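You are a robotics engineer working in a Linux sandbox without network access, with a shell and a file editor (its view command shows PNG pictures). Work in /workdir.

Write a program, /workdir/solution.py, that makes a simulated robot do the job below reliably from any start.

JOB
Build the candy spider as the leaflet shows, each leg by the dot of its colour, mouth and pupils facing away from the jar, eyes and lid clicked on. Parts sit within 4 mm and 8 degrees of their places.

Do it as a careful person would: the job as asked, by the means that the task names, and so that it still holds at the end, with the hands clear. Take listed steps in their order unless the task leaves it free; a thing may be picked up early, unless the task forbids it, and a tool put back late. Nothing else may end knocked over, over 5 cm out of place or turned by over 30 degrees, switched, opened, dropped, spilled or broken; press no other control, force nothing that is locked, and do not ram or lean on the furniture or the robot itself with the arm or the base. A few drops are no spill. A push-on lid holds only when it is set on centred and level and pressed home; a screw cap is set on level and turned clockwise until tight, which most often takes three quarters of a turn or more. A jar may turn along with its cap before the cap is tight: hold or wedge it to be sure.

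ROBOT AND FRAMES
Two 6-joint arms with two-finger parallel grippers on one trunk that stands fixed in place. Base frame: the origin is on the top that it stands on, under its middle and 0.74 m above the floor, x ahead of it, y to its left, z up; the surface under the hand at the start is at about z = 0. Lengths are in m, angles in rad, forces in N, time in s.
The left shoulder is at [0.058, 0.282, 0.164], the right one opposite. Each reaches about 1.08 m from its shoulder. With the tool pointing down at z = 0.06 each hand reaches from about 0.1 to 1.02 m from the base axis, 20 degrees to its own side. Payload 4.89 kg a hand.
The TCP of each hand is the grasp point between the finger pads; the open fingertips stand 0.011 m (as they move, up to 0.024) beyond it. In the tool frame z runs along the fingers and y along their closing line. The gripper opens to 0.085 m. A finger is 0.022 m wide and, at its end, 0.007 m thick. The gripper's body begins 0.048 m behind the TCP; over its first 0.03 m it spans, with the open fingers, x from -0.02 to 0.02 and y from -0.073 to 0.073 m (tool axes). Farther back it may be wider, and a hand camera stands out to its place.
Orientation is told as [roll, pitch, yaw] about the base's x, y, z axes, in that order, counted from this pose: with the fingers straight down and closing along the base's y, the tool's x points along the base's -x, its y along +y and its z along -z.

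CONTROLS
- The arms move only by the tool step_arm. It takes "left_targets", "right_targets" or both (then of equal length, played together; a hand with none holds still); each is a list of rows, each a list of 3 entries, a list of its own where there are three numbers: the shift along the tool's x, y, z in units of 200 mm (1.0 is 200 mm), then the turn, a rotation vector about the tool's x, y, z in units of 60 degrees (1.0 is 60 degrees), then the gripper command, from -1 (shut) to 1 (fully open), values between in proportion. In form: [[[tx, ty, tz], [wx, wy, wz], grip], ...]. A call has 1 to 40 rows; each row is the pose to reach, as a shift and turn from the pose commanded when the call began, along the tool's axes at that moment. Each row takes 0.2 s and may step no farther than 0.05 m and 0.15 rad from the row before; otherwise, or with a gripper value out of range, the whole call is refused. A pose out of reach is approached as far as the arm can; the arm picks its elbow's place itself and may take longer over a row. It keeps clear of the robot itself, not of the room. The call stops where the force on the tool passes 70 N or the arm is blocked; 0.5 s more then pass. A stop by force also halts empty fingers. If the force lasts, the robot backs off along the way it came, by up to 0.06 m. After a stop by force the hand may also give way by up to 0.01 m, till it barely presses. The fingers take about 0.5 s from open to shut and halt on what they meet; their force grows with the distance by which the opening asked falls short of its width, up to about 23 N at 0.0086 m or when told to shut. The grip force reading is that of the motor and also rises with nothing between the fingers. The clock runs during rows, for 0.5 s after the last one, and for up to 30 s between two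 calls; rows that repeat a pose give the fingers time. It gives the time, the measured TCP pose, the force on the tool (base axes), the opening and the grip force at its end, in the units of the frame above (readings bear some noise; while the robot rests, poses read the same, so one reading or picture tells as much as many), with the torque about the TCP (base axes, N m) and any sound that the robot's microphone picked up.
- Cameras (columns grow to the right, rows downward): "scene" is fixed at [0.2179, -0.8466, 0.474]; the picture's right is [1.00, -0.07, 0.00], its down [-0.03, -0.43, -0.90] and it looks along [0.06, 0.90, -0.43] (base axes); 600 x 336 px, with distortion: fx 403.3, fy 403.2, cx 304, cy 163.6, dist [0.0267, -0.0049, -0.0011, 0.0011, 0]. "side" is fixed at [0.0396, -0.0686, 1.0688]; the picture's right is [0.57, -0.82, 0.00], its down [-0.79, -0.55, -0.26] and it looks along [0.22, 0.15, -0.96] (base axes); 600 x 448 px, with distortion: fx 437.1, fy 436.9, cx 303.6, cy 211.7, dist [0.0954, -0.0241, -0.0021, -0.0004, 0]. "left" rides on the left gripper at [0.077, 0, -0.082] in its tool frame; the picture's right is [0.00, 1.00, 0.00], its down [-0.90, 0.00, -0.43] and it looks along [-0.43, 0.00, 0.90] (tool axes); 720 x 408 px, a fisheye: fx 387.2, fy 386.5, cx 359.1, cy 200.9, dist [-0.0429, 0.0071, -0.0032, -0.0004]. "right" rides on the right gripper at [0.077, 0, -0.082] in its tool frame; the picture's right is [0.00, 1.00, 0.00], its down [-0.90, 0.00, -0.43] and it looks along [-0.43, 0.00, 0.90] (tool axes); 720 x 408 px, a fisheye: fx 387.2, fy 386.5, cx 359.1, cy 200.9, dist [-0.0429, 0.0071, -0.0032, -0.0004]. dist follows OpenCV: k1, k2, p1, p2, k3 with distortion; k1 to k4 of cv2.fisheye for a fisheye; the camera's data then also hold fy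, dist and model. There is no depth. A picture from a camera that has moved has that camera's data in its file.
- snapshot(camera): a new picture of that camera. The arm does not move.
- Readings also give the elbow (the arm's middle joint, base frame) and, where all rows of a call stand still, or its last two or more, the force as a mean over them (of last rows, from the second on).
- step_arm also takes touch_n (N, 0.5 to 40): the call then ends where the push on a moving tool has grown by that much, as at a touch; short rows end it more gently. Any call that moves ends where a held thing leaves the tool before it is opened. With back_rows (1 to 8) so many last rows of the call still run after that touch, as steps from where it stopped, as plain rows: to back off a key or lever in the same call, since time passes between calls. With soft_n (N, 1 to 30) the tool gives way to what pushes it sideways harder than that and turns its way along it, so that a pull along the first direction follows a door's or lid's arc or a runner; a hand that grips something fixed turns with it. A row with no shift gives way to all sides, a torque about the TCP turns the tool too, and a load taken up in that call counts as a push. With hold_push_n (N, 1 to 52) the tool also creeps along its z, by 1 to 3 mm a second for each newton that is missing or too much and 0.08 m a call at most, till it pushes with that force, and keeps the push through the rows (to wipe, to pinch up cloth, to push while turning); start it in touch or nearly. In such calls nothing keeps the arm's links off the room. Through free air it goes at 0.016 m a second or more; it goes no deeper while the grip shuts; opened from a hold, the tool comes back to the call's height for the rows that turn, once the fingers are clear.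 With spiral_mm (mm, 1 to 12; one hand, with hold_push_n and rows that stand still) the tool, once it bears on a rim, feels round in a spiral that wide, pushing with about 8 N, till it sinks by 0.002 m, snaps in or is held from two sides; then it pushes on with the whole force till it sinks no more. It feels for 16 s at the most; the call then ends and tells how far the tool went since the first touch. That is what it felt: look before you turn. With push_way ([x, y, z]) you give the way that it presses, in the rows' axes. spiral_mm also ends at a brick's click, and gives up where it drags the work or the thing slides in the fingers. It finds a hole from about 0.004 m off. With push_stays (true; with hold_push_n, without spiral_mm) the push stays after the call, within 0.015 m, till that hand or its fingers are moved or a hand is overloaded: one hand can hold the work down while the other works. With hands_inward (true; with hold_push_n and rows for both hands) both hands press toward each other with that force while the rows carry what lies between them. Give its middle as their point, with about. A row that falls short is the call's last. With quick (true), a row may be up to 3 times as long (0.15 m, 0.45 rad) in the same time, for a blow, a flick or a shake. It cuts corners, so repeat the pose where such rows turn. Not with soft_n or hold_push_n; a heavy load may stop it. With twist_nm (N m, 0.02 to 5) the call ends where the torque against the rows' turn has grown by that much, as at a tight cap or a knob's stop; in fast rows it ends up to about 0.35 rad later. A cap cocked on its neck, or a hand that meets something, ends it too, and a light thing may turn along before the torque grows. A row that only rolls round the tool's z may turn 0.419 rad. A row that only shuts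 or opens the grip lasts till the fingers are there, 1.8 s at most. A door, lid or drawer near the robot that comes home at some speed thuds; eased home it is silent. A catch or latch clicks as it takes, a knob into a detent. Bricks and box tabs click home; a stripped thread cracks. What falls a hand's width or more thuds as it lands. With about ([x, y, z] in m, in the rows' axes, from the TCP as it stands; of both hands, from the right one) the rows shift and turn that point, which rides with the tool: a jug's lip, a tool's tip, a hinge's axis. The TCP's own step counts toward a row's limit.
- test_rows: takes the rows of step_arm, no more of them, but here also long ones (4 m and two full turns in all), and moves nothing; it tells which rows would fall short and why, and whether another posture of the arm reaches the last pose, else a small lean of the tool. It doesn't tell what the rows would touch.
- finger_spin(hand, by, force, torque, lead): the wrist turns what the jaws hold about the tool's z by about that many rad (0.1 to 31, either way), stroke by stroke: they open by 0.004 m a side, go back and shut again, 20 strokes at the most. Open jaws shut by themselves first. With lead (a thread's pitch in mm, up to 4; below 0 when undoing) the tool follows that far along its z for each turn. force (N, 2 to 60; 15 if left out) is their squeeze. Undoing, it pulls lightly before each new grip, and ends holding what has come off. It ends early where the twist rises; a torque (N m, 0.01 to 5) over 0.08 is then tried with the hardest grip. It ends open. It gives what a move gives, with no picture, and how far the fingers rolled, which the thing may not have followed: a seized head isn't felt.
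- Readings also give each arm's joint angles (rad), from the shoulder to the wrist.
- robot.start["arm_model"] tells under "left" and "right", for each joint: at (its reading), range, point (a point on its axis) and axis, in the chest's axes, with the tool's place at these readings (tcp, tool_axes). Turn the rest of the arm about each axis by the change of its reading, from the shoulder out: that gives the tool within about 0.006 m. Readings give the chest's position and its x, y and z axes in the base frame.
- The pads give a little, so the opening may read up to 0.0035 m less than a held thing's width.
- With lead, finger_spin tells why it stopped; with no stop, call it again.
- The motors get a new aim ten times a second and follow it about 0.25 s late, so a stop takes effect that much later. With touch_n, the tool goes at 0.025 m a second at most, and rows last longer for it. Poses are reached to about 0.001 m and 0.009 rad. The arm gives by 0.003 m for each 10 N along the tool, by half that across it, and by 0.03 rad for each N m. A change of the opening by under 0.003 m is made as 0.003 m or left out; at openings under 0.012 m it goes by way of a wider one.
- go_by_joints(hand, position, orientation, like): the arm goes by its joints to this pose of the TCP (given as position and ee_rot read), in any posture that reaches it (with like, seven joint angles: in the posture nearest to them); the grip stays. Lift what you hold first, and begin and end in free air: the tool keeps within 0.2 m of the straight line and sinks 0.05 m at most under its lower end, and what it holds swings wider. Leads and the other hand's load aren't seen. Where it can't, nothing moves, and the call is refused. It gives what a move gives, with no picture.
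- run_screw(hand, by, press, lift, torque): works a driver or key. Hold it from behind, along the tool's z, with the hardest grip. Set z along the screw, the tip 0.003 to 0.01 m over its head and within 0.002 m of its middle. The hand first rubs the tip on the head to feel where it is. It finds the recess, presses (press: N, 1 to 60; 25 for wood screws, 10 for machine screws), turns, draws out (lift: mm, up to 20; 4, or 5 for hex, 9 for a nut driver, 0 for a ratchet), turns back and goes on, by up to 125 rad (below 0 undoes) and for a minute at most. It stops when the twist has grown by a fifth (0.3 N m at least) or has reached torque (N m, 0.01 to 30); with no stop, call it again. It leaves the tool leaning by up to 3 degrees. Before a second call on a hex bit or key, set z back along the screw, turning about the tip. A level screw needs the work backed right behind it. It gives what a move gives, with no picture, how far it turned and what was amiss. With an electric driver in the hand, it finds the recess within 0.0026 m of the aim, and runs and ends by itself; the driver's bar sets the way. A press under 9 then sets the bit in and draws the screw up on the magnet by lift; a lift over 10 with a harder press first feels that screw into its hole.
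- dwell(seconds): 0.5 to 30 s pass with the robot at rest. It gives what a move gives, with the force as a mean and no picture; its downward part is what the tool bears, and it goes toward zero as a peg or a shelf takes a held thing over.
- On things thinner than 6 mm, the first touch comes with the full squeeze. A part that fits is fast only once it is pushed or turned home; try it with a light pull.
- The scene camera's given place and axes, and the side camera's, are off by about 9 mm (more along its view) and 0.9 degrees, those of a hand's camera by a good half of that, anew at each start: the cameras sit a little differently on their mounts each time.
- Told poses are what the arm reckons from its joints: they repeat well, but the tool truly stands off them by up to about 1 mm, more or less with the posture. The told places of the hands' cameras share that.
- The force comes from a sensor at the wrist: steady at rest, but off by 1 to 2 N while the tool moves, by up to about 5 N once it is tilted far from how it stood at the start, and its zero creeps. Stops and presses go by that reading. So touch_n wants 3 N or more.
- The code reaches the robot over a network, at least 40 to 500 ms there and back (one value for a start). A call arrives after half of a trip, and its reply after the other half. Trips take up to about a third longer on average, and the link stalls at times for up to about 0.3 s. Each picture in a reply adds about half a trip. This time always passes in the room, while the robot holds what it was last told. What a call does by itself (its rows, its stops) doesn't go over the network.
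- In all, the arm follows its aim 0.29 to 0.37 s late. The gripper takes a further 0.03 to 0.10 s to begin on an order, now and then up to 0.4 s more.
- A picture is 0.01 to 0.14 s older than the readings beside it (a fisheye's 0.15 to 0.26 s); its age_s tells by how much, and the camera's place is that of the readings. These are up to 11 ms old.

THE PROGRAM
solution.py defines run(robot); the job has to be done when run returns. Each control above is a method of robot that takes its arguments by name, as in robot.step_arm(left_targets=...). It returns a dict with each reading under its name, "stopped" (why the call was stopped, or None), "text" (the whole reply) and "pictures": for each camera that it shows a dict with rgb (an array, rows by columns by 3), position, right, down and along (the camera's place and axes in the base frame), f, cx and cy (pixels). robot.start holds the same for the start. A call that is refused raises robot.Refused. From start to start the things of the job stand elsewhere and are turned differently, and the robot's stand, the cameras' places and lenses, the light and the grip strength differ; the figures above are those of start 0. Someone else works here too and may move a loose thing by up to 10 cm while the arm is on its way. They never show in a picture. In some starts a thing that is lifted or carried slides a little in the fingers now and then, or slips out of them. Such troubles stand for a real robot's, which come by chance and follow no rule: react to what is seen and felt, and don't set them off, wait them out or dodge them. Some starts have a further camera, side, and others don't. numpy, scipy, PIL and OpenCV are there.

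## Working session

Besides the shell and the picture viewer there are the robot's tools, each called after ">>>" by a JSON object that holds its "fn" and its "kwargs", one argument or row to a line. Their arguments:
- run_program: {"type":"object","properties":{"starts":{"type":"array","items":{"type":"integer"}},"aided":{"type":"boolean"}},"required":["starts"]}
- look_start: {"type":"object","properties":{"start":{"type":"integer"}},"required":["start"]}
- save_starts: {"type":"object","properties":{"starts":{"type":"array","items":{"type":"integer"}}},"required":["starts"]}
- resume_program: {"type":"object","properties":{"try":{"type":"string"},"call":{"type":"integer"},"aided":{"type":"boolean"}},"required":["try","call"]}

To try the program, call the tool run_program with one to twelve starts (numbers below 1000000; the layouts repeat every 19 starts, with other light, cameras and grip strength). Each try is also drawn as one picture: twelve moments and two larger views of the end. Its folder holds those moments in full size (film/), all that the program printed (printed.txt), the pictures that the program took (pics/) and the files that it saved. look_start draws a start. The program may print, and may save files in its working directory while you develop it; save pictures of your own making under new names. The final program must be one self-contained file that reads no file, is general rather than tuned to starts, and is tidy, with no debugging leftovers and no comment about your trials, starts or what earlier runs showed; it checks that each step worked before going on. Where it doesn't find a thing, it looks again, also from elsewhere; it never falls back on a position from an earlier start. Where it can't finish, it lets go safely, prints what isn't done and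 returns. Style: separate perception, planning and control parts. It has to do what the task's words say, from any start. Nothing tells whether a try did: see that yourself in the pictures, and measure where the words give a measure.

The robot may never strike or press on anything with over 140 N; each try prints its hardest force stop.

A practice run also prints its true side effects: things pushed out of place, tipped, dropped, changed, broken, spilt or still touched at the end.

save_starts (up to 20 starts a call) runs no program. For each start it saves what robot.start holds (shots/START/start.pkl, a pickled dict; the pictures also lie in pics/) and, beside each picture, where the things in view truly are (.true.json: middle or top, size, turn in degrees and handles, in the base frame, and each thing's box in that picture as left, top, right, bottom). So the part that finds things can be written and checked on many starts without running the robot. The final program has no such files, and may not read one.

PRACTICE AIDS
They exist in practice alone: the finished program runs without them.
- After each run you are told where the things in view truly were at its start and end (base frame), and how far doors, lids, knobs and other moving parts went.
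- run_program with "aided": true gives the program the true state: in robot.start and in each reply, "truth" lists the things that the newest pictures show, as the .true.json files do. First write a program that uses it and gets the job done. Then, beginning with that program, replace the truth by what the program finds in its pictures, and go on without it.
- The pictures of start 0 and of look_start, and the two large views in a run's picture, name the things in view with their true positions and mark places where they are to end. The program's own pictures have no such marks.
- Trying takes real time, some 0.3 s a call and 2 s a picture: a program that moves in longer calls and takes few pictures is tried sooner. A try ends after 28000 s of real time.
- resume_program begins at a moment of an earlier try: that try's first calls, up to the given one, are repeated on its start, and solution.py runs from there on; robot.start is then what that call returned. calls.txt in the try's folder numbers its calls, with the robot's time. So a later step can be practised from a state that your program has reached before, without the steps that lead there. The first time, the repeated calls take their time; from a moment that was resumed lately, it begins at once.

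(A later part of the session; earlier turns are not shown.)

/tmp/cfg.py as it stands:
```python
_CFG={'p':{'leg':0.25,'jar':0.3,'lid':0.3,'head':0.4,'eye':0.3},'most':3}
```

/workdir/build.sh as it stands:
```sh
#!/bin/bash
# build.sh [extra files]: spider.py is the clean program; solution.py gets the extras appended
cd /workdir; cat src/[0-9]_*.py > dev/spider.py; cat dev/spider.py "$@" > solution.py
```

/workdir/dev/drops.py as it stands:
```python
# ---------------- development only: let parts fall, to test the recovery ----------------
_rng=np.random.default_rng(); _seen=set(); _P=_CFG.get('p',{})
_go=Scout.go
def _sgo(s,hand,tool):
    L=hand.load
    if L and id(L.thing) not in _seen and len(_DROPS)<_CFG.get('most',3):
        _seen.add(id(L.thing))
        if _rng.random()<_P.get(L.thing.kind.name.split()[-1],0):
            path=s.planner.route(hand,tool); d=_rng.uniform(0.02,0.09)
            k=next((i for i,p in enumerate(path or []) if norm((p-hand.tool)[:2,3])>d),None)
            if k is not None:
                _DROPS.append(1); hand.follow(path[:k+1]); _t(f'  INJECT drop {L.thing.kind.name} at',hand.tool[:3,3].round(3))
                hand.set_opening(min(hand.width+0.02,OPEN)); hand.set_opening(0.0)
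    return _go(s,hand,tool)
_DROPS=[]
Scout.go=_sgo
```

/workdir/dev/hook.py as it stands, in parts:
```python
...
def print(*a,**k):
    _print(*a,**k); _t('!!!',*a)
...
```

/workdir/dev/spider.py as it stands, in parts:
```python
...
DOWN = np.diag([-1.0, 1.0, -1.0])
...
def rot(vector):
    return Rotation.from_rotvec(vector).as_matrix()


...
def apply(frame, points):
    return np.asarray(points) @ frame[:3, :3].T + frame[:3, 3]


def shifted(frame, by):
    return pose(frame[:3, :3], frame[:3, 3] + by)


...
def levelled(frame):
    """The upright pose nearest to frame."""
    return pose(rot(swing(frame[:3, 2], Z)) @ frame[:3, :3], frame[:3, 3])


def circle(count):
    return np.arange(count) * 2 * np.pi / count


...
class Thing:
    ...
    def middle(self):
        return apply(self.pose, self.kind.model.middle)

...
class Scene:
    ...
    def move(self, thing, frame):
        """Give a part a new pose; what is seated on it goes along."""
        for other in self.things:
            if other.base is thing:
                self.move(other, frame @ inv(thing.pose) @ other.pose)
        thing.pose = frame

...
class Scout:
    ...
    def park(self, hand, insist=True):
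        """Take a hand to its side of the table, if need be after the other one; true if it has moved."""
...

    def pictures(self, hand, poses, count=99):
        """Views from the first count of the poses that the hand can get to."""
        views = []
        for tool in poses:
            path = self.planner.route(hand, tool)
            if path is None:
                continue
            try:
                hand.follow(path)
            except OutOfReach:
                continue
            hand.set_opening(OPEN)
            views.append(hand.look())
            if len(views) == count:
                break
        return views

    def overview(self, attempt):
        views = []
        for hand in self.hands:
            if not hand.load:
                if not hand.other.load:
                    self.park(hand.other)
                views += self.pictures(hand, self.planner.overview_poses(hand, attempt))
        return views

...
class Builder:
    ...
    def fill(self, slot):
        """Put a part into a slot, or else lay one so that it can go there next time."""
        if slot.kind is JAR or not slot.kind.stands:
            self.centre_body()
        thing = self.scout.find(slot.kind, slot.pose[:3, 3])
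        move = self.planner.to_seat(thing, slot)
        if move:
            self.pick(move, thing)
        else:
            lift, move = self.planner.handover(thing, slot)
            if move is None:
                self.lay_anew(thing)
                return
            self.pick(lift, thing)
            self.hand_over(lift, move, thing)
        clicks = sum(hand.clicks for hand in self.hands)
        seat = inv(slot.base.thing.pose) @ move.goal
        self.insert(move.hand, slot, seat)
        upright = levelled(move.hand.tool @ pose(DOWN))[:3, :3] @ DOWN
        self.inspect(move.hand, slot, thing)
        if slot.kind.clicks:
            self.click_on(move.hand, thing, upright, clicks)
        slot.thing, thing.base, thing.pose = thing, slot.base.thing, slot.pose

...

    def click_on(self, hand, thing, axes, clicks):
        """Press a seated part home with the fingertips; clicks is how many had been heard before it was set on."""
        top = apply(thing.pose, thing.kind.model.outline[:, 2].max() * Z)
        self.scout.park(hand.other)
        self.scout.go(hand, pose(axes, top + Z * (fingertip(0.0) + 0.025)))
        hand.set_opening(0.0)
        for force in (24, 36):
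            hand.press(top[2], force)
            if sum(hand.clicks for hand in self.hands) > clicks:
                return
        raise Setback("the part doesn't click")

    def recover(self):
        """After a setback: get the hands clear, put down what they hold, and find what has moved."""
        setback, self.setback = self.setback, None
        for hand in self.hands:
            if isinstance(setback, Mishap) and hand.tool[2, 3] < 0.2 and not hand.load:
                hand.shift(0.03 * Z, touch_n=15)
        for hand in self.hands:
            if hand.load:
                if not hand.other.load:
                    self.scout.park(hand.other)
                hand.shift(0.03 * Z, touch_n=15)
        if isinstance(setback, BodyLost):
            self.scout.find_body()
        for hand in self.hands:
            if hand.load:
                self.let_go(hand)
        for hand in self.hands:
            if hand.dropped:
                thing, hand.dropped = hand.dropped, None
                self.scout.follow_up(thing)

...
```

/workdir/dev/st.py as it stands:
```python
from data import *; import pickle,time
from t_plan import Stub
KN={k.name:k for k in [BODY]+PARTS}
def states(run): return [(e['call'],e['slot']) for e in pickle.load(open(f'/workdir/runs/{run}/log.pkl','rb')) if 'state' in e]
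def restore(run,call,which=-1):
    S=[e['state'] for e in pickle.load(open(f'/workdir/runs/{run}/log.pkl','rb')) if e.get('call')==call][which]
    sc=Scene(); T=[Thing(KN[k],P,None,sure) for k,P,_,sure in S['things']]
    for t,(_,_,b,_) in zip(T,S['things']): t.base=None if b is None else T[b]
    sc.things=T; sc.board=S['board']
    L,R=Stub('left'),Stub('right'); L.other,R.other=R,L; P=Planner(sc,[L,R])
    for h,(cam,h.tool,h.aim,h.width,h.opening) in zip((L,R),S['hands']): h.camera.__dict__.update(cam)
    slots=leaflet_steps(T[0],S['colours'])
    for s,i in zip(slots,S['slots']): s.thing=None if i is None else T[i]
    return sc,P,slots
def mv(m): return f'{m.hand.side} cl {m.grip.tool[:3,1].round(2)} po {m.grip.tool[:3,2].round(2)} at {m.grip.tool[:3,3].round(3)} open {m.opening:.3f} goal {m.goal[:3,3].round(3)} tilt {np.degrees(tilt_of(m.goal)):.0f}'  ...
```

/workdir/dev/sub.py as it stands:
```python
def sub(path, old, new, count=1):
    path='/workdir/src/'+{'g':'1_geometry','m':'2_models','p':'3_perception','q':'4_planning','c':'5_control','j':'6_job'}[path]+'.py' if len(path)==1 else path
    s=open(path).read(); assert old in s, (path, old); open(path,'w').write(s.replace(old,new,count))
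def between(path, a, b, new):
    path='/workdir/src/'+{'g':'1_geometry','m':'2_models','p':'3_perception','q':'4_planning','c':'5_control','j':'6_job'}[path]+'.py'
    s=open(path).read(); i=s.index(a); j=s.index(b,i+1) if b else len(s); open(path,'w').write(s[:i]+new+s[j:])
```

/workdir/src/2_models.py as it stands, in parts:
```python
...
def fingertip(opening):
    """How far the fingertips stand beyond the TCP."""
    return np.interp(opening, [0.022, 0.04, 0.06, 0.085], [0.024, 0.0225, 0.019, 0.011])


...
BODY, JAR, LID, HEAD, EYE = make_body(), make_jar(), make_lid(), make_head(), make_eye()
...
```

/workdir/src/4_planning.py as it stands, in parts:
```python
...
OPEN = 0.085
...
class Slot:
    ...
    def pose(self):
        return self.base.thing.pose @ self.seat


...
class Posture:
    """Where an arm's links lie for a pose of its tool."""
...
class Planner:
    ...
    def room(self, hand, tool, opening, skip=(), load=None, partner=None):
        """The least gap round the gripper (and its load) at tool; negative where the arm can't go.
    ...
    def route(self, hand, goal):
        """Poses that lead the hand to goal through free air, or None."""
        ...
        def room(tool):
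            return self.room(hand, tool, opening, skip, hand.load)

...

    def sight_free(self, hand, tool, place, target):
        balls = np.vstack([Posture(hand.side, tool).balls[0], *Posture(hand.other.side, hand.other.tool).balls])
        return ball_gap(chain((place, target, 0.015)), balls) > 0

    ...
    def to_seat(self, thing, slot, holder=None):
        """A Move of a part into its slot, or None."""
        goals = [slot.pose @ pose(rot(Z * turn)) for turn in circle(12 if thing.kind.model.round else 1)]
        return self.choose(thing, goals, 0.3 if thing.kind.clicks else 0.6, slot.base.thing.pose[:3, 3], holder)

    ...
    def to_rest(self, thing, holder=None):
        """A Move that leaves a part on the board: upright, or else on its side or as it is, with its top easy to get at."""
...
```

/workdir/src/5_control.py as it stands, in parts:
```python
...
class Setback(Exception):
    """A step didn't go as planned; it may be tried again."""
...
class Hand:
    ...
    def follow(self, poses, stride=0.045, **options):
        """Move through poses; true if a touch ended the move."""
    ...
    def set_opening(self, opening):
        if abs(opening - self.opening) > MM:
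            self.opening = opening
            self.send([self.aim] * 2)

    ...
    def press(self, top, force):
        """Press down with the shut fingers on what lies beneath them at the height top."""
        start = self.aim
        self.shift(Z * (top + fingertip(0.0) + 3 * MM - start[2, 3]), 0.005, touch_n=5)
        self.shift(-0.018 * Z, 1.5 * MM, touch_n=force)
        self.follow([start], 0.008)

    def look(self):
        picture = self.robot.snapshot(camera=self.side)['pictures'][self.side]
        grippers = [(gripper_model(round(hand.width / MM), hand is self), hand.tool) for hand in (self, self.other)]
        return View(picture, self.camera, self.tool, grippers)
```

```bash
cd /workdir && ./py - <<'EOF'
from st import *
sc,P,slots=restore('027_start118',510)
eyes=[t for t in sc.things if t.kind is EYE]
slot=[s for s in slots if s.name=='left eye'][0]
for t in eyes:
    t0=time.time(); m=P.to_seat(t,slot); print('seat',mv(m),time.time()-t0)
    t0=time.time(); m=P.to_rest(t); print('rest',mv(m),time.time()-t0)
EOF
sed -n 425,475p runs/027_start114/trace.txt
```

```text
seat None 0.03451275825500488
rest left cl [ 0.16 -0.99  0.  ] po [ 0.85  0.14 -0.5 ] at [-0.018 -0.003  0.022] open 0.046 goal [0.484 0.32  0.009] tilt 0 0.3223605155944824
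seat None 0.034224510192871094
rest left cl [-0.14  0.67  0.73] po [ 0.93 -0.16  0.32] at [-0.02   0.003  0.004] open 0.046 goal [0.395 0.225 0.021] tilt 90 4.43112587928772
    #389 l n2 t961 [ 0.2355 -0.0181  0.1046] F [0.2 0.  1. ] w 0.0302   
    #390 l n5 t963 [ 0.2295 -0.0086  0.1463] F [-0.2  0.3  0.2] w 0.0302   
    #391 l n34 t971 [0.36   0.4695 0.3294] F [ 0.1 -0.2  0.6] w 0.0302   
    #392 r n23 t976 [ 0.2542 -0.0246  0.1313] F [ 0.9  0.3 -0.7] w 0.0853   
    #394 r n32 t984 [ 0.2259 -0.0142  0.132 ] F [ 0.5 -0.8  0.6] w 0.0853   
    #396 r n17 t989 [0.2092 0.004  0.1143] F [-1.4  0.5  0.3] w 0.0853   
  register d [-0.3  0.4] r -0.15 s0.78 others [0.  0.1] [0.  0.7] ERR [-0.7  0.5  0.1] yaw -0.2 tilt 0.2/0
  refit head [393, 395, 397] d [-0.4  0.1 -0.5] r [0.1 0.5 0.5] s0.57 ERR [0.2 0.7 0.4] yaw -0.7 tilt 0.5/0
  locate eye [393, 395, 397] at [ 0.2377 -0.0221  0.0846] tilt 0 s0.73 m1.19 ERR [-0.3  0.9  0.6] yaw -0.5 tilt 0.0/0 0.2s
  misfit eye 1.6mm 1.8deg tip [-0.5  0.2  1.5] rot [-0.2 -0.4 -1.8]
    #398 r n35 t998 [ 0.3366 -0.3945  0.3027] F [0.  0.6 0. ] w 0.0853   
    #399 r n8 t1000 [ 0.3605 -0.4699  0.3295] F [-0.1  0.4  0.2] w 0.0853   
!!! left eye: no free way for the left hand
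== left eye (call 399, 685s)
    #400 l n13 t1004 [0.4354 0.3549 0.0737] F [ 0.  -0.1  0.8] w 0.0302   
    #401 l n2 t1006 [0.4353 0.3549 0.0737] F [-0.1  0.   0.8] w 0.085   
    #403 l n30 t1013 [0.4375 0.3398 0.0694] F [ 0.3 -0.2  1.8] w 0.085   
    #405 l n28 t1020 [0.4374 0.3437 0.0708] F [-0.1 -0.1  0.7] w 0.085   
    #406 l n14 t1024 [0.4377 0.3455 0.0715] F [-0.5  0.3  1.1] w 0.085   
    #408 l n39 t1033 [0.4463 0.3639 0.0997] F [ 0.7 -0.8  1. ] w 0.085   
    #409 l n9 t1036 [0.4478 0.3661 0.0698] F [ 0.8 -0.3  1.9] w 0.085   
  locate eye [402, 404, 407, 410] at [0.4201 0.3629 0.0168] tilt 0 s0.67 m0.94 ERR [ 0.1 -0.1 -0.2] yaw 1.2 tilt 0.0/0 0.9s
  choose eye of 1: None 17.2s
  handover None | None 0.0s
  choose eye of 60: left cl [-0.5   0.87  0.  ] po [ 0.  0. -1.] at [0.    0.    0.028] open 0.046 goal [0.414 0.27  0.009] tilt 0 0.1s
    #411 l n35 t1057 [0.4222 0.363  0.1002] F [ 0.7 -0.1  0.2] w 0.085   
    #412 l n6 t1059 [0.4201 0.3629 0.0796] F [ 0.2 -0.3  0.3] w 0.085   
    #413 l n2 t1061 [0.4201 0.3629 0.0796] F [ 0.2 -0.3  0.5] w 0.0461   
  confirm eye [414] d [-0.3 -0.3  0.1] s0.67 ERR [-0.2 -0.3 -0. ] yaw 1.2 tilt 0.0/0
    #415 l n11 t1064 [0.4204 0.3629 0.0343] F [0.3 0.  0.3] w 0.0461 {'touch_n': 5}  
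    #416 l n2 t1065 [0.4204 0.3629 0.0344] F [ 0.5 -0.2  0.5] w 0.022   
    #417 l n4 t1067 [0.4198 0.3626 0.0542] F [ 0.3  0.  -0.2] w 0.022   
    #418 l n20 t1072 [0.4157 0.2979 0.0994] F [0.3 0.2 0.4] w 0.022   
  INJECT drop eye at [0.416 0.298 0.099]
    #419 l n2 t1073 [0.4157 0.298  0.0993] F [0.1 0.  0.2] w 0.0425   
    #420 l n2 t1075 [0.4157 0.298  0.0993] F [-0.1  0.2  0.3] w 0.0   
!!! left eye: the eye left the fingers
    #421 l n5 t1077 [0.4159 0.298  0.1294] F [ 0.  -0.2 -0.4] w 0.0 {'touch_n': 15}  
    #422 l n4 t1079 [0.4328 0.2907 0.0727] F [-0.4 -0.1  0.3] w 0.0   
    #423 l n2 t1080 [0.4327 0.2907 0.0727] F [-0.2  0.1  0.1] w 0.0853   
    #425 l n39 t1090 [0.421  0.2848 0.0733] F [-0.1  0.   0.7] w 0.0853   
    #427 l n19 t1095 [0.421  0.3227 0.0697] F [ 0.8 -0.4  1.7] w 0.0853   
    #429 l n28 t1102 [0.3872 0.2937 0.0679] F [-1.1  0.7  0.8] w 0.0853   
  locate eye [424, 426, 428, 430] at [0.4159 0.2977 0.0169] tilt 0 s0.66 m0.97 ERR [-0.1 -0.3 -0.1] yaw 1.7 tilt 0.1/0 1.0s
== left eye (call 430, 758s)
    #431 l n27 t1110 [0.3594 0.4691 0.3297] F [ 0.6 -0.3  0.1] w 0.0853   
    #432 r n22 t1115 [ 0.2608 -0.0108  0.1271] F [ 1.  -1.2  0.7] w 0.0853   
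    #434 r n34 t1123 [ 0.2341 -0.0221  0.1343] F [-1.5 -0.7  1. ] w 0.0853   
    #436 r n33 t1132 [ 0.2479 -0.0161  0.1603] F [-1.2  0.4  0.6] w 0.0853   
    #437 r n22 t1137 [ 0.2555 -0.0124  0.1293] F [-0.6  0.8  0.3] w 0.0853   
    #439 r n38 t1146 [ 0.2401 -0.0174  0.1603] F [ 0.3 -0.7  0.8] w 0.0853   
```

```bash
cd /workdir && sed -n 395,426p runs/027_start114/trace.txt; sed -n 475,520p runs/027_start114/trace.txt; cat dev/t_plan.py
```

```text
  locate eye [355, 357, 360, 363] at [0.2725 0.3165 0.0171] tilt 0 s0.69 m1.00 ERR [0.5 0.5 0.1] yaw 0.2 tilt 0.0/0 0.5s
  locate eye [355, 357, 360, 363] at [0.3864 0.4521 0.0253] tilt 122 s0.31 m0.32 ERR [-33.6  89.1   8.3] yaw -25.9 tilt 121.7/0 0.5s
    #364 l n6 t896 [0.2786 0.28   0.0647] F [-1.2  0.7  0.8] w 0.0853   
    #366 l n34 t904 [0.309  0.3722 0.075 ] F [1.  0.4 2.9] w 0.0853   
    #368 l n28 t911 [0.2765 0.2878 0.0698] F [-0.2  0.   1.1] w 0.0853   
    #370 l n29 t918 [0.2854 0.295  0.0998] F [-0.5  0.1  0.8] w 0.0853   
    #371 l n20 t923 [0.2911 0.2996 0.0714] F [-0.7 -0.2  1.1] w 0.0853   
  locate eye [365, 367, 369, 372] at [0.2723 0.3162 0.0169] tilt 0 s0.69 m0.88 ERR [ 0.3  0.2 -0.1] yaw 1.1 tilt 0.0/0 0.7s
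  locate eye [365, 367, 369, 372] at [0.3669 0.3811 0.0169] tilt 0 s0.24 m0.28 ERR [-53.1  18.1  -0.1] yaw 22.2 tilt 0.0/0 0.5s
  choose eye of 1: left cl [0.87 0.5  0.  ] po [-0.13  0.22 -0.97] at [ 0.003 -0.005  0.031] open 0.046 goal [ 0.237 -0.023  0.073] tilt 0 0.7s
    #373 l n23 t931 [0.2895 0.3136 0.0812] F [ 0.4 -0.7  0.5] w 0.0853   
    #374 l n2 t932 [0.2895 0.3136 0.0811] F [ 0.3 -0.6  0.6] w 0.0464   
  confirm eye [375] d [0.1 0.  0.1] s0.69 ERR [ 0.4  0.2 -0. ] yaw 1.1 tilt 0.0/0
    #376 l n11 t936 [0.2772 0.315  0.0375] F [ 0.2 -0.5  0.9] w 0.0464 {'touch_n': 5}  
    #377 l n2 t937 [0.2772 0.315  0.0375] F [ 0.2 -0.5  1. ] w 0.022   
    #378 l n4 t939 [0.2771 0.315  0.0573] F [ 0.3 -0.3  0.2] w 0.022   
    #379 l n40 t948 [ 0.2355 -0.0174  0.1392] F [0.2 0.4 0.8] w 0.022   
    #380 l n2 t949 [ 0.2346 -0.018   0.1194] F [ 0.4 -0.2  1. ] w 0.022   
    #381 r n19 t954 [ 0.2735 -0.1063  0.1257] F [ 2.  -1.7  1. ] w 0.0853   
  register d [-0.1  0.2] r 0.03 s0.75 others [ 0.2 -0.8] ERR [-0.4  0.1  0.1] yaw -0.0 tilt 0.2/0
  refit head [383, 384] d [-0.3  0.7 -0.2] r [-0.   0.   0.1] s0.63 ERR [ 0.4 -0.5  0.8] yaw 0.1 tilt 0.2/0
  refit eye [383, 384] d [-0.1  0.2  0.2] r [0. 0. 0.] s0.65 ERR [ 0.3 -0.8  0.4] yaw 2.0 tilt 0.3/1
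  misfit eye 3.9mm 0.2deg tip [ 0.3 -0.4  3.8] rot [-0.1 -0.2 -0.1]
    #385 l n2 t956 [ 0.2349 -0.018   0.1155] F [ 0.3 -0.1  0.8] w 0.022   
    #386 l n8 t958 [ 0.2355 -0.0181  0.1045] F [-0.2  0.2  5.6] w 0.022 {'touch_n': 7.0}  
  lower short 1.4 2.2s
  register d [0.1 0.1] r 0.01 s0.78 others [ 0.2 -0.6] ERR [-0.3  0.1  0.1] yaw -0.0 tilt 0.2/0
  refit head [387, 388] d [-0.4  1.  -0.3] r [-0.  -0.3  0. ] s0.66 ERR [ 0.5 -0.8  0.7] yaw -1.0 tilt 0.5/0
  refit eye [387, 388] d [-0.1  0.1  0.3] r [0. 0. 0.] s0.65 ERR [0.1 0.1 0.4] yaw 2.0 tilt 0.3/1
  misfit eye 1.1mm 0.2deg tip [-0.3 -0.4  1. ] rot [-0.   0.2 -0. ]
    #389 l n2 t961 [ 0.2355 -0.0181  0.1046] F [0.2 0.  1. ] w 0.0302   
    #390 l n5 t963 [ 0.2295 -0.0086  0.1463] F [-0.2  0.3  0.2] w 0.0302   
    #439 r n38 t1146 [ 0.2401 -0.0174  0.1603] F [ 0.3 -0.7  0.8] w 0.0853   
    #440 r n14 t1150 [ 0.2355 -0.0193  0.1337] F [ 0.  -1.2  1.4] w 0.0853   
  locate eye [433, 435, 438, 441] at [ 0.2378 -0.0223  0.0844] tilt 0 s0.71 m1.05 ERR [-0.2  0.7  0.4] yaw -0.1 tilt 0.1/0 0.9s
  locate eye [433, 435, 438, 441] at [ 0.2435 -0.0516  0.0116] tilt 116 s0.26 m0.42 ERR [  5.5 -28.6 -72.4] yaw -63.4 tilt 116.0/0 0.5s
  locate eye [433, 435, 438, 441] at [0.2331 0.0368 0.0211] tilt 58 s0.27 m0.27 ERR [ -4.9  59.8 -62.9] yaw 90.6 tilt 57.9/0 0.5s
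  choose eye of 1: right cl [-0.97  0.26  0.  ] po [ 0.  0. -1.] at [0.    0.    0.028] open 0.046 goal [ 0.237 -0.022  0.072] tilt 0 0.1s
    #442 r n30 t1159 [ 0.237  -0.0208  0.1419] F [ 0.1 -0.5  0.8] w 0.0853   
    #443 r n19 t1164 [ 0.2374 -0.0223  0.1472] F [ 0.3 -0.3  0. ] w 0.0853   
    #444 r n2 t1165 [ 0.2374 -0.0223  0.1471] F [ 0.4 -0.2  0.1] w 0.0461   
  confirm eye [445] d [0.2 0.5 0.1] s0.64 ERR [-0.1  1.2  0.5] yaw -0.1 tilt 0.1/0
    #446 r n11 t1168 [ 0.2384 -0.0224  0.1018] F [0.2 0.4 0.4] w 0.0461 {'touch_n': 5}  
    #447 r n2 t1170 [ 0.2384 -0.0224  0.1021] F [-0.4 -0.2  1. ] w 0.0212   
    #448 r n4 t1171 [ 0.2383 -0.0224  0.1219] F [ 0.3 -0.1 -0.2] w 0.0212   
    #449 r n2 t1173 [ 0.2372 -0.0221  0.1167] F [ 0.  -0.2  0.4] w 0.0212   
    #450 l n29 t1180 [ 0.3698 -0.051   0.1846] F [0.7 0.3 1.5] w 0.0853   
  register d [ 0.4 -0.1] r 0.04 s0.73 others [0.4 0.1] ERR [-0.3  0.4  0.1] yaw -0.2 tilt 0.2/0
  refit head [452, 453] d [-0.4 -0.1 -0.5] r [-0.5  0.4  1.1] s0.65 ERR [0.6 0.7 0.5] yaw -1.1 tilt 0.5/0
  refit eye [452, 453] d [-0.1  0.  -0. ] r [ 0.  0. -0.] s0.61 ERR [ 0.4 -0.3  0.2] yaw -0.0 tilt 0.5/0
  misfit eye 4.2mm 1.2deg tip [0.2 0.1 4.2] rot [ 0.7  0.3 -0.9]
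    #454 r n2 t1182 [ 0.2374 -0.0221  0.1132] F [ 0.3 -0.2  0.6] w 0.0212   
    #455 r n2 t1183 [ 0.2374 -0.0221  0.1132] F [0.1 0.  0.8] w 0.0212   
    #456 r n8 t1186 [ 0.2379 -0.0224  0.1022] F [ 0.1 -0.2  1.3] w 0.0212 {'touch_n': 7.0} stopped in row 8 (right hand): the force on the tool changed by as much as was a 
  lower short 2.1 2.7s
  register d [-0.1  0.3] r 0.05 s0.73 others [0.5 0.7] ERR [-0.5  0.7  0.1] yaw -0.1 tilt 0.2/0
  refit head [457, 458] d [-0.4 -0.1 -0.8] r [-0.6  0.4  0.6] s0.63 ERR [0.4 0.9 0.3] yaw -0.5 tilt 0.6/0
  refit eye [457, 458] d [-0.2 -0.3 -0.1] r [-0.  0.  0.] s0.60 ERR [-0.   1.   0.5] yaw 0.0 tilt 0.6/1
  misfit eye 1.8mm 0.6deg tip [-0.5 -0.2  1.7] rot [ 0.  -0.2  0.6]
    #459 r n2 t1188 [ 0.2379 -0.0224  0.1021] F [ 0.4 -0.1  0.4] w 0.0292   
    #460 r n5 t1190 [ 0.2377 -0.0226  0.1464] F [ 0.1  0.  -0.3] w 0.0292   
    #461 l n29 t1196 [0.3609 0.4695 0.3302] F [-0.3 -1.   0. ] w 0.0853   
    #462 r n14 t1200 [ 0.2366 -0.0603  0.1153] F [1.8 0.5 0.1] w 0.0292   
    #463 r n2 t1202 [ 0.2375 -0.0604  0.1154] F [ 2.   0.4 -0.6] w 0.0853   
    #465 r n31 t1209 [ 0.2252 -0.027   0.1603] F [ 0.5 -0.4 -0.1] w 0.0853   
    #466 r n20 t1214 [ 0.2172 -0.0078  0.1271] F [-0.9 -0.5  1. ] w 0.0853   
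    #468 r n11 t1218 [ 0.2058 -0.04    0.1175] F [ 1.6 -0.2 -0.1] w 0.0853   
  register d [0.2 0.2] r 0.03 s0.79 others [-0.   0.7] [-0.1  0.2] ERR [-0.3  1.   0.1] yaw -0.1 tilt 0.3/0
  refit head [464, 467, 469] d [-0.3  0.1 -0.6] r [0.1 0.6 1.3] s0.57 ERR [0.5 1.  0.6] yaw 0.2 tilt 0.3/0
  locate eye [464, 467, 469] at [ 0.2382 -0.0218  0.0847] tilt 0 s0.74 m1.19 ERR [0.2 1.2 0.7] yaw -0.5 tilt 0.0/0 0.2s
  misfit eye 1.6mm 0.8deg tip [-0.6  0.1  1.5] rot [-0.1 -0.3 -0.7]
    #470 r n31 t1226 [ 0.2243 -0.0295  0.1599] F [ 0.7 -0.7 -0.1] w 0.0853   
    #471 r n24 t1231 [ 0.2384 -0.0216  0.1447] F [ 0.1 -0.4  0.3] w 0.0853   
    #472 r n2 t1233 [ 0.2385 -0.0216  0.1447] F [ 0.2 -0.4 -0.1] w 0.0   
    #473 r n6 t1235 [ 0.2386 -0.0217  0.123 ] F [0.4 0.1 0.4] w 0.0 {'touch_n': 5}  
    #474 r n14 t1238 [ 0.239  -0.0213  0.1183] F [ 0.5 -0.2  2.6] w 0.0 {'touch_n': 24} stopped in row 12 (right hand): the force on the tool changed by as much as was  ['heard: snap']
    #475 r n5 t1240 [ 0.2383 -0.0225  0.1438] F [ 0.4  0.1 -0.3] w 0.0   
== right eye (call 475, 861s)
from data import *; import time,re,sys
# offline: can every slot be planned in every layout?
class Stub:
    def __init__(s,side): s.side=side; s.camera=Camera(); s.load=None; s.width=s.opening=OPEN
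txt=open('/workdir/layouts.txt').read().split('== ')[1:]
def make(blk):
    sc=Scene(); L,R=Stub('left'),Stub('right'); L.other,R.other=R,L; P=Planner(sc,[L,R]); L.tool,R.tool=P.parking(L),P.parking(R)
    for line in blk.splitlines()[1:]:
        m=re.match(r'\s*([a-z ]+?) \[(.*?)\] \[.*?\] (\S+) (\S+)',line)
        if m and m[1] in KINDS and 'leg' not in m[1]:
            k=KINDS[m[1]]; A=rot(Z*np.radians(float(m[3])+(90 if k is BODY else -90))); c=np.array(eval(m[2]))
            T=pose(A,c-A@k.model.middle); T[2,3]=(0.006 if c[2]-k.model.middle[2]+k.model.outline[:,2].min()>0.003 else 0)-k.model.outline[:,2].min()
            sc.things.append(Thing(k,T))
    body=[t for t in sc.things if t.kind is BODY][0]; sc.board=shifted(body.pose,-Z*body.pose[2,3])
    for st in LEG_STANDS: sc.things.append(Thing(LEGS[ORANGE if st[1,3]<0 else PURPLE],sc.board@st))
    return sc,P,body
def simulate(P,m,th):
    """route checks for a Move"""
    h=m.hand; tool=th.pose@m.grip.tool; h.opening=h.width=OPEN
    r1=P.route(h,shifted(tool,-APPROACH*tool[:3,2]))
    h.tool=shifted(tool,Z*(th.kind.stroke+0.012)); h.width=m.grip.width; h.opening=0; h.load=Load(th,m.grip,inv(m.grip.tool)); th.pose=h.tool@h.load.hold
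    goal=shifted(P.hover(th.kind,m.goal),4*MM*Z)@m.grip.tool
    r2=P.route(h,goal); h.tool=goal; th.pose=goal@h.load.hold; ob=next(P.observer_poses(h),None); d=None if ob is None else unit(apply(ob,NOMINAL_MOUNT[:3,3])-th.middle)@goal[:3,:3]; info='(-)' if ob is None else f'({d[0]*10:.0f},{abs(d[1])*10:.0f}{"" if P.route(h.other,ob) else "!"})'; h.load=None; t=m.goal@m.grip.tool; h.tool=shifted(t,-APPROACH*t[:3,2]); h.width=h.opening=m.grip.width+RELEASE; th.pose=m.goal
    r3=P.route(h,P.parking(h)); h.tool=P.parking(h); h.width=h.opening=OPEN
    return info+''.join('' if r else f'[R{i+1}]' for i,r in enumerate((r1,r2,r3)))
if __name__=='__main__':
  for blk in txt:
    n=int(blk.split()[0]); sc,P,body=make(blk)
    out=[]; t0=time.time()
    for slot in leaflet_steps(body,[c for _,c in LEG_PLACES]):
        c=[t for t in sc.things if t.kind is slot.kind and t.base is None]
        if not c: out.append('?'); slot.thing=Thing(slot.kind,slot.pose); continue
        th=min(c,key=lambda t:norm(t.middle-slot.pose[:3,3])); m=P.to_seat(th,slot)
        if m is None:
            r=P.to_rest(th); out.append(slot.name+':'+('rest'+simulate(P,r,th) if r else 'NONE'))
            m=P.to_seat(th,slot)
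        if m is None: out.append('NONE')
        else:
            tool=m.goal@m.grip.tool; cam=apply(tool,NOMINAL_MOUNT[:3,3]); out.append(f'{m.hand.side[0]}{np.degrees(np.arccos(-tool[2,2])):.0f}{"i" if norm((cam-body.pose[:3,3])[:2])<norm((tool-body.pose)[:2,3]) else "o"}'+simulate(P,m,th))
        th.pose=slot.pose if m is None else m.goal; th.base=slot.base.thing; slot.thing=th
    print(n,' '.join(out),round(time.time()-t0,1),flush=True)
```

```bash
cd /workdir && ./py - <<'EOF'
from sub import *
between('j','    def pictures(self, hand, poses','    def overview(self, attempt)','''    def visit(self, hand, poses):
        """Yield at each of the poses that the hand can get to."""
        for tool in poses:
            path = self.planner.route(hand, tool)
            if path is None:
                continue
            try:
                hand.follow(path)
            except OutOfReach:
                continue
            yield True

    def pictures(self, hand, poses, count=None):
        """Views from the first count of the poses that the hand can get to."""
        views = []
        for _ in itertools.islice(self.visit(hand, poses), count):
            hand.set_opening(OPEN)
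            views.append(hand.look())
        return views

''')
sub('j','''        upright = levelled(move.hand.tool @ pose(DOWN))[:3, :3] @ DOWN
''','')
sub('j','self.click_on(move.hand, thing, upright, clicks)','self.click_on(move.hand, thing, clicks)')
between('j','    def click_on(self','    def recover(self)','''    def click_on(self, hand, thing, clicks):
        """Press a seated part home with the fingertips; clicks is how many had been heard before it was set on."""
        top = apply(thing.pose, thing.kind.model.outline[:, 2].max() * Z)
        for hand in (hand, hand.other):
            self.scout.park(hand.other)
            if any(self.scout.visit(hand, self.planner.pressing_poses(hand, thing, top))):
                hand.set_opening(0.0)
                for force in (24, 36):
                    hand.press(top[2], force)
                    if sum(hand.clicks for hand in self.hands) > clicks:
                        return
        raise Setback("the part doesn't click")

''')
sub('q','''    def sight_free(self''','''    def pressing_poses(self, hand, thing, top):
        """Upright tool poses a little above the top of a part, from which the shut fingers can press on it."""
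        now = Posture(hand.side, hand.tool).roll
        tools = [pose(rot(Z * turn) @ DOWN, top + Z * (fingertip(0.0) - 0.003)) for turn in circle(12)]
        tools.sort(key=lambda tool: abs(Posture(hand.side, tool).roll - now))
        return [shifted(tool, 0.028 * Z) for tool in tools if self.room(hand, tool, 0.0, [thing]) > 0]

    def sight_free(self''')
EOF
grep -n "levelled" src/*; ./build.sh; ./py - <<'EOF'
from st import *
sc,P,slots=restore('027_start114',399)
for t in sc.things:
    if t.kind is EYE and t.middle[2]>0.05:
        top=apply(t.pose,t.kind.model.outline[:,2].max()*Z)
        for h in P.hands:
            ps=P.pressing_poses(h,t,top); print(h.side,len(ps),[(round(Posture(h.side,p).roll,2),round(P.room(h,p,h.opening),3),P.route(h,p) is not None) for p in ps])
EOF
```

```text
src/1_geometry.py:94:def levelled(frame):
left 11 [(np.float64(-0.67), np.float64(0.029), True), (np.float64(-0.14), np.float64(0.029), True), (np.float64(-1.19), np.float64(0.025), True), (np.float64(0.38), np.float64(0.025), True), (np.float64(-1.71), np.float64(0.024), True), (np.float64(0.9), np.float64(0.024), True), (np.float64(-2.24), np.float64(0.024), True), (np.float64(1.43), np.float64(0.024), True), (np.float64(-2.76), np.float64(0.025), True), (np.float64(1.95), np.float64(0.025), True), (np.float64(2.47), np.float64(0.029), True)]
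right 12 [(np.float64(0.73), 0.05, True), (np.float64(0.21), np.float64(0.04), True), (np.float64(1.26), np.float64(0.048), True), (np.float64(-0.31), np.float64(0.035), True), (np.float64(1.78), np.float64(0.037), True), (np.float64(-0.84), np.float64(0.035), True), (np.float64(2.3), np.float64(0.035), True), (np.float64(-1.36), np.float64(0.037), True), (np.float64(2.83), np.float64(0.035), True), (np.float64(-1.89), np.float64(0.048), True), (np.float64(-2.41), 0.05, True), (np.float64(-2.93), np.float64(0.04), True)]
```

```bash
cd /workdir && ./py - <<'EOF'
from sub import *
between('g','def levelled(frame)','def circle(count)','')
EOF
echo "_CFG={'p':{'leg':0.2,'jar':0.35,'lid':0.3,'head':0.4,'eye':0.4},'most':3}" > /tmp/cfg.py; ./build.sh /tmp/cfg.py dev/hook.py dev/drops.py; python -m py_compile solution.py && sed -n 85,104p src/1_geometry.py; cat dev/check.py
```

```text
def heading(azimuth, tilt=np.pi / 2):
    """Direction that leans from the vertical by tilt, toward azimuth."""
    return np.array([np.cos(azimuth) * np.sin(tilt), np.sin(azimuth) * np.sin(tilt), np.cos(tilt)])


def tilt_of(frame):
    return np.arccos(np.clip(frame[2, 2], -1, 1))


def circle(count):
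    return np.arange(count) * 2 * np.pi / count


def spread_directions(count):
    heights = 1 - (2 * np.arange(count) + 1) / count
    return heading(np.arange(count) * np.pi * (3 - np.sqrt(5)), np.arccos(heights)).T


"""summary of traces: check.py RUNPREFIX"""
import sys,glob,re
for d in sorted(glob.glob(f'/workdir/runs/{sys.argv[1]}*'),key=lambda d:int(d.split('start')[1])):
    T=open(d+'/trace.txt').read().splitlines(); out=[]; cur=None
    for l in T:
        if l.startswith('== '): cur=[l[3:].split(' (')[0].replace(' degrees','').replace(' leg at ',''),re.search(r'call (\d+)',l)[1],0,[]]; out.append(cur)
        elif 'lower short' in l and cur: cur[2]+=1
        elif l.startswith('!!!') and cur: cur[3].append(l[4:].split(': ',1)[-1])
        elif l.startswith('  choose') and 'of 1:' not in l and 'of 12:' not in l and 'None' not in l and cur: cur[3].append('rest'+re.search(r'tilt (\d+)',l)[1])
        elif l.startswith('  handover') and 'None' not in l and cur: cur[3].append('handover')
        elif 'INJECT' in l and cur: cur[3].append('INJ')
        elif l.startswith('Traceback'): out.append(['CRASH','',0,[]])
    print(d.split('/')[-1],T[-1],'|','; '.join(f'{n}#{c}'+(f' x{k}' if k>1 else '')+(f' {m}' if m else '') for n,c,k,m in out if k!=1 or m))
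```

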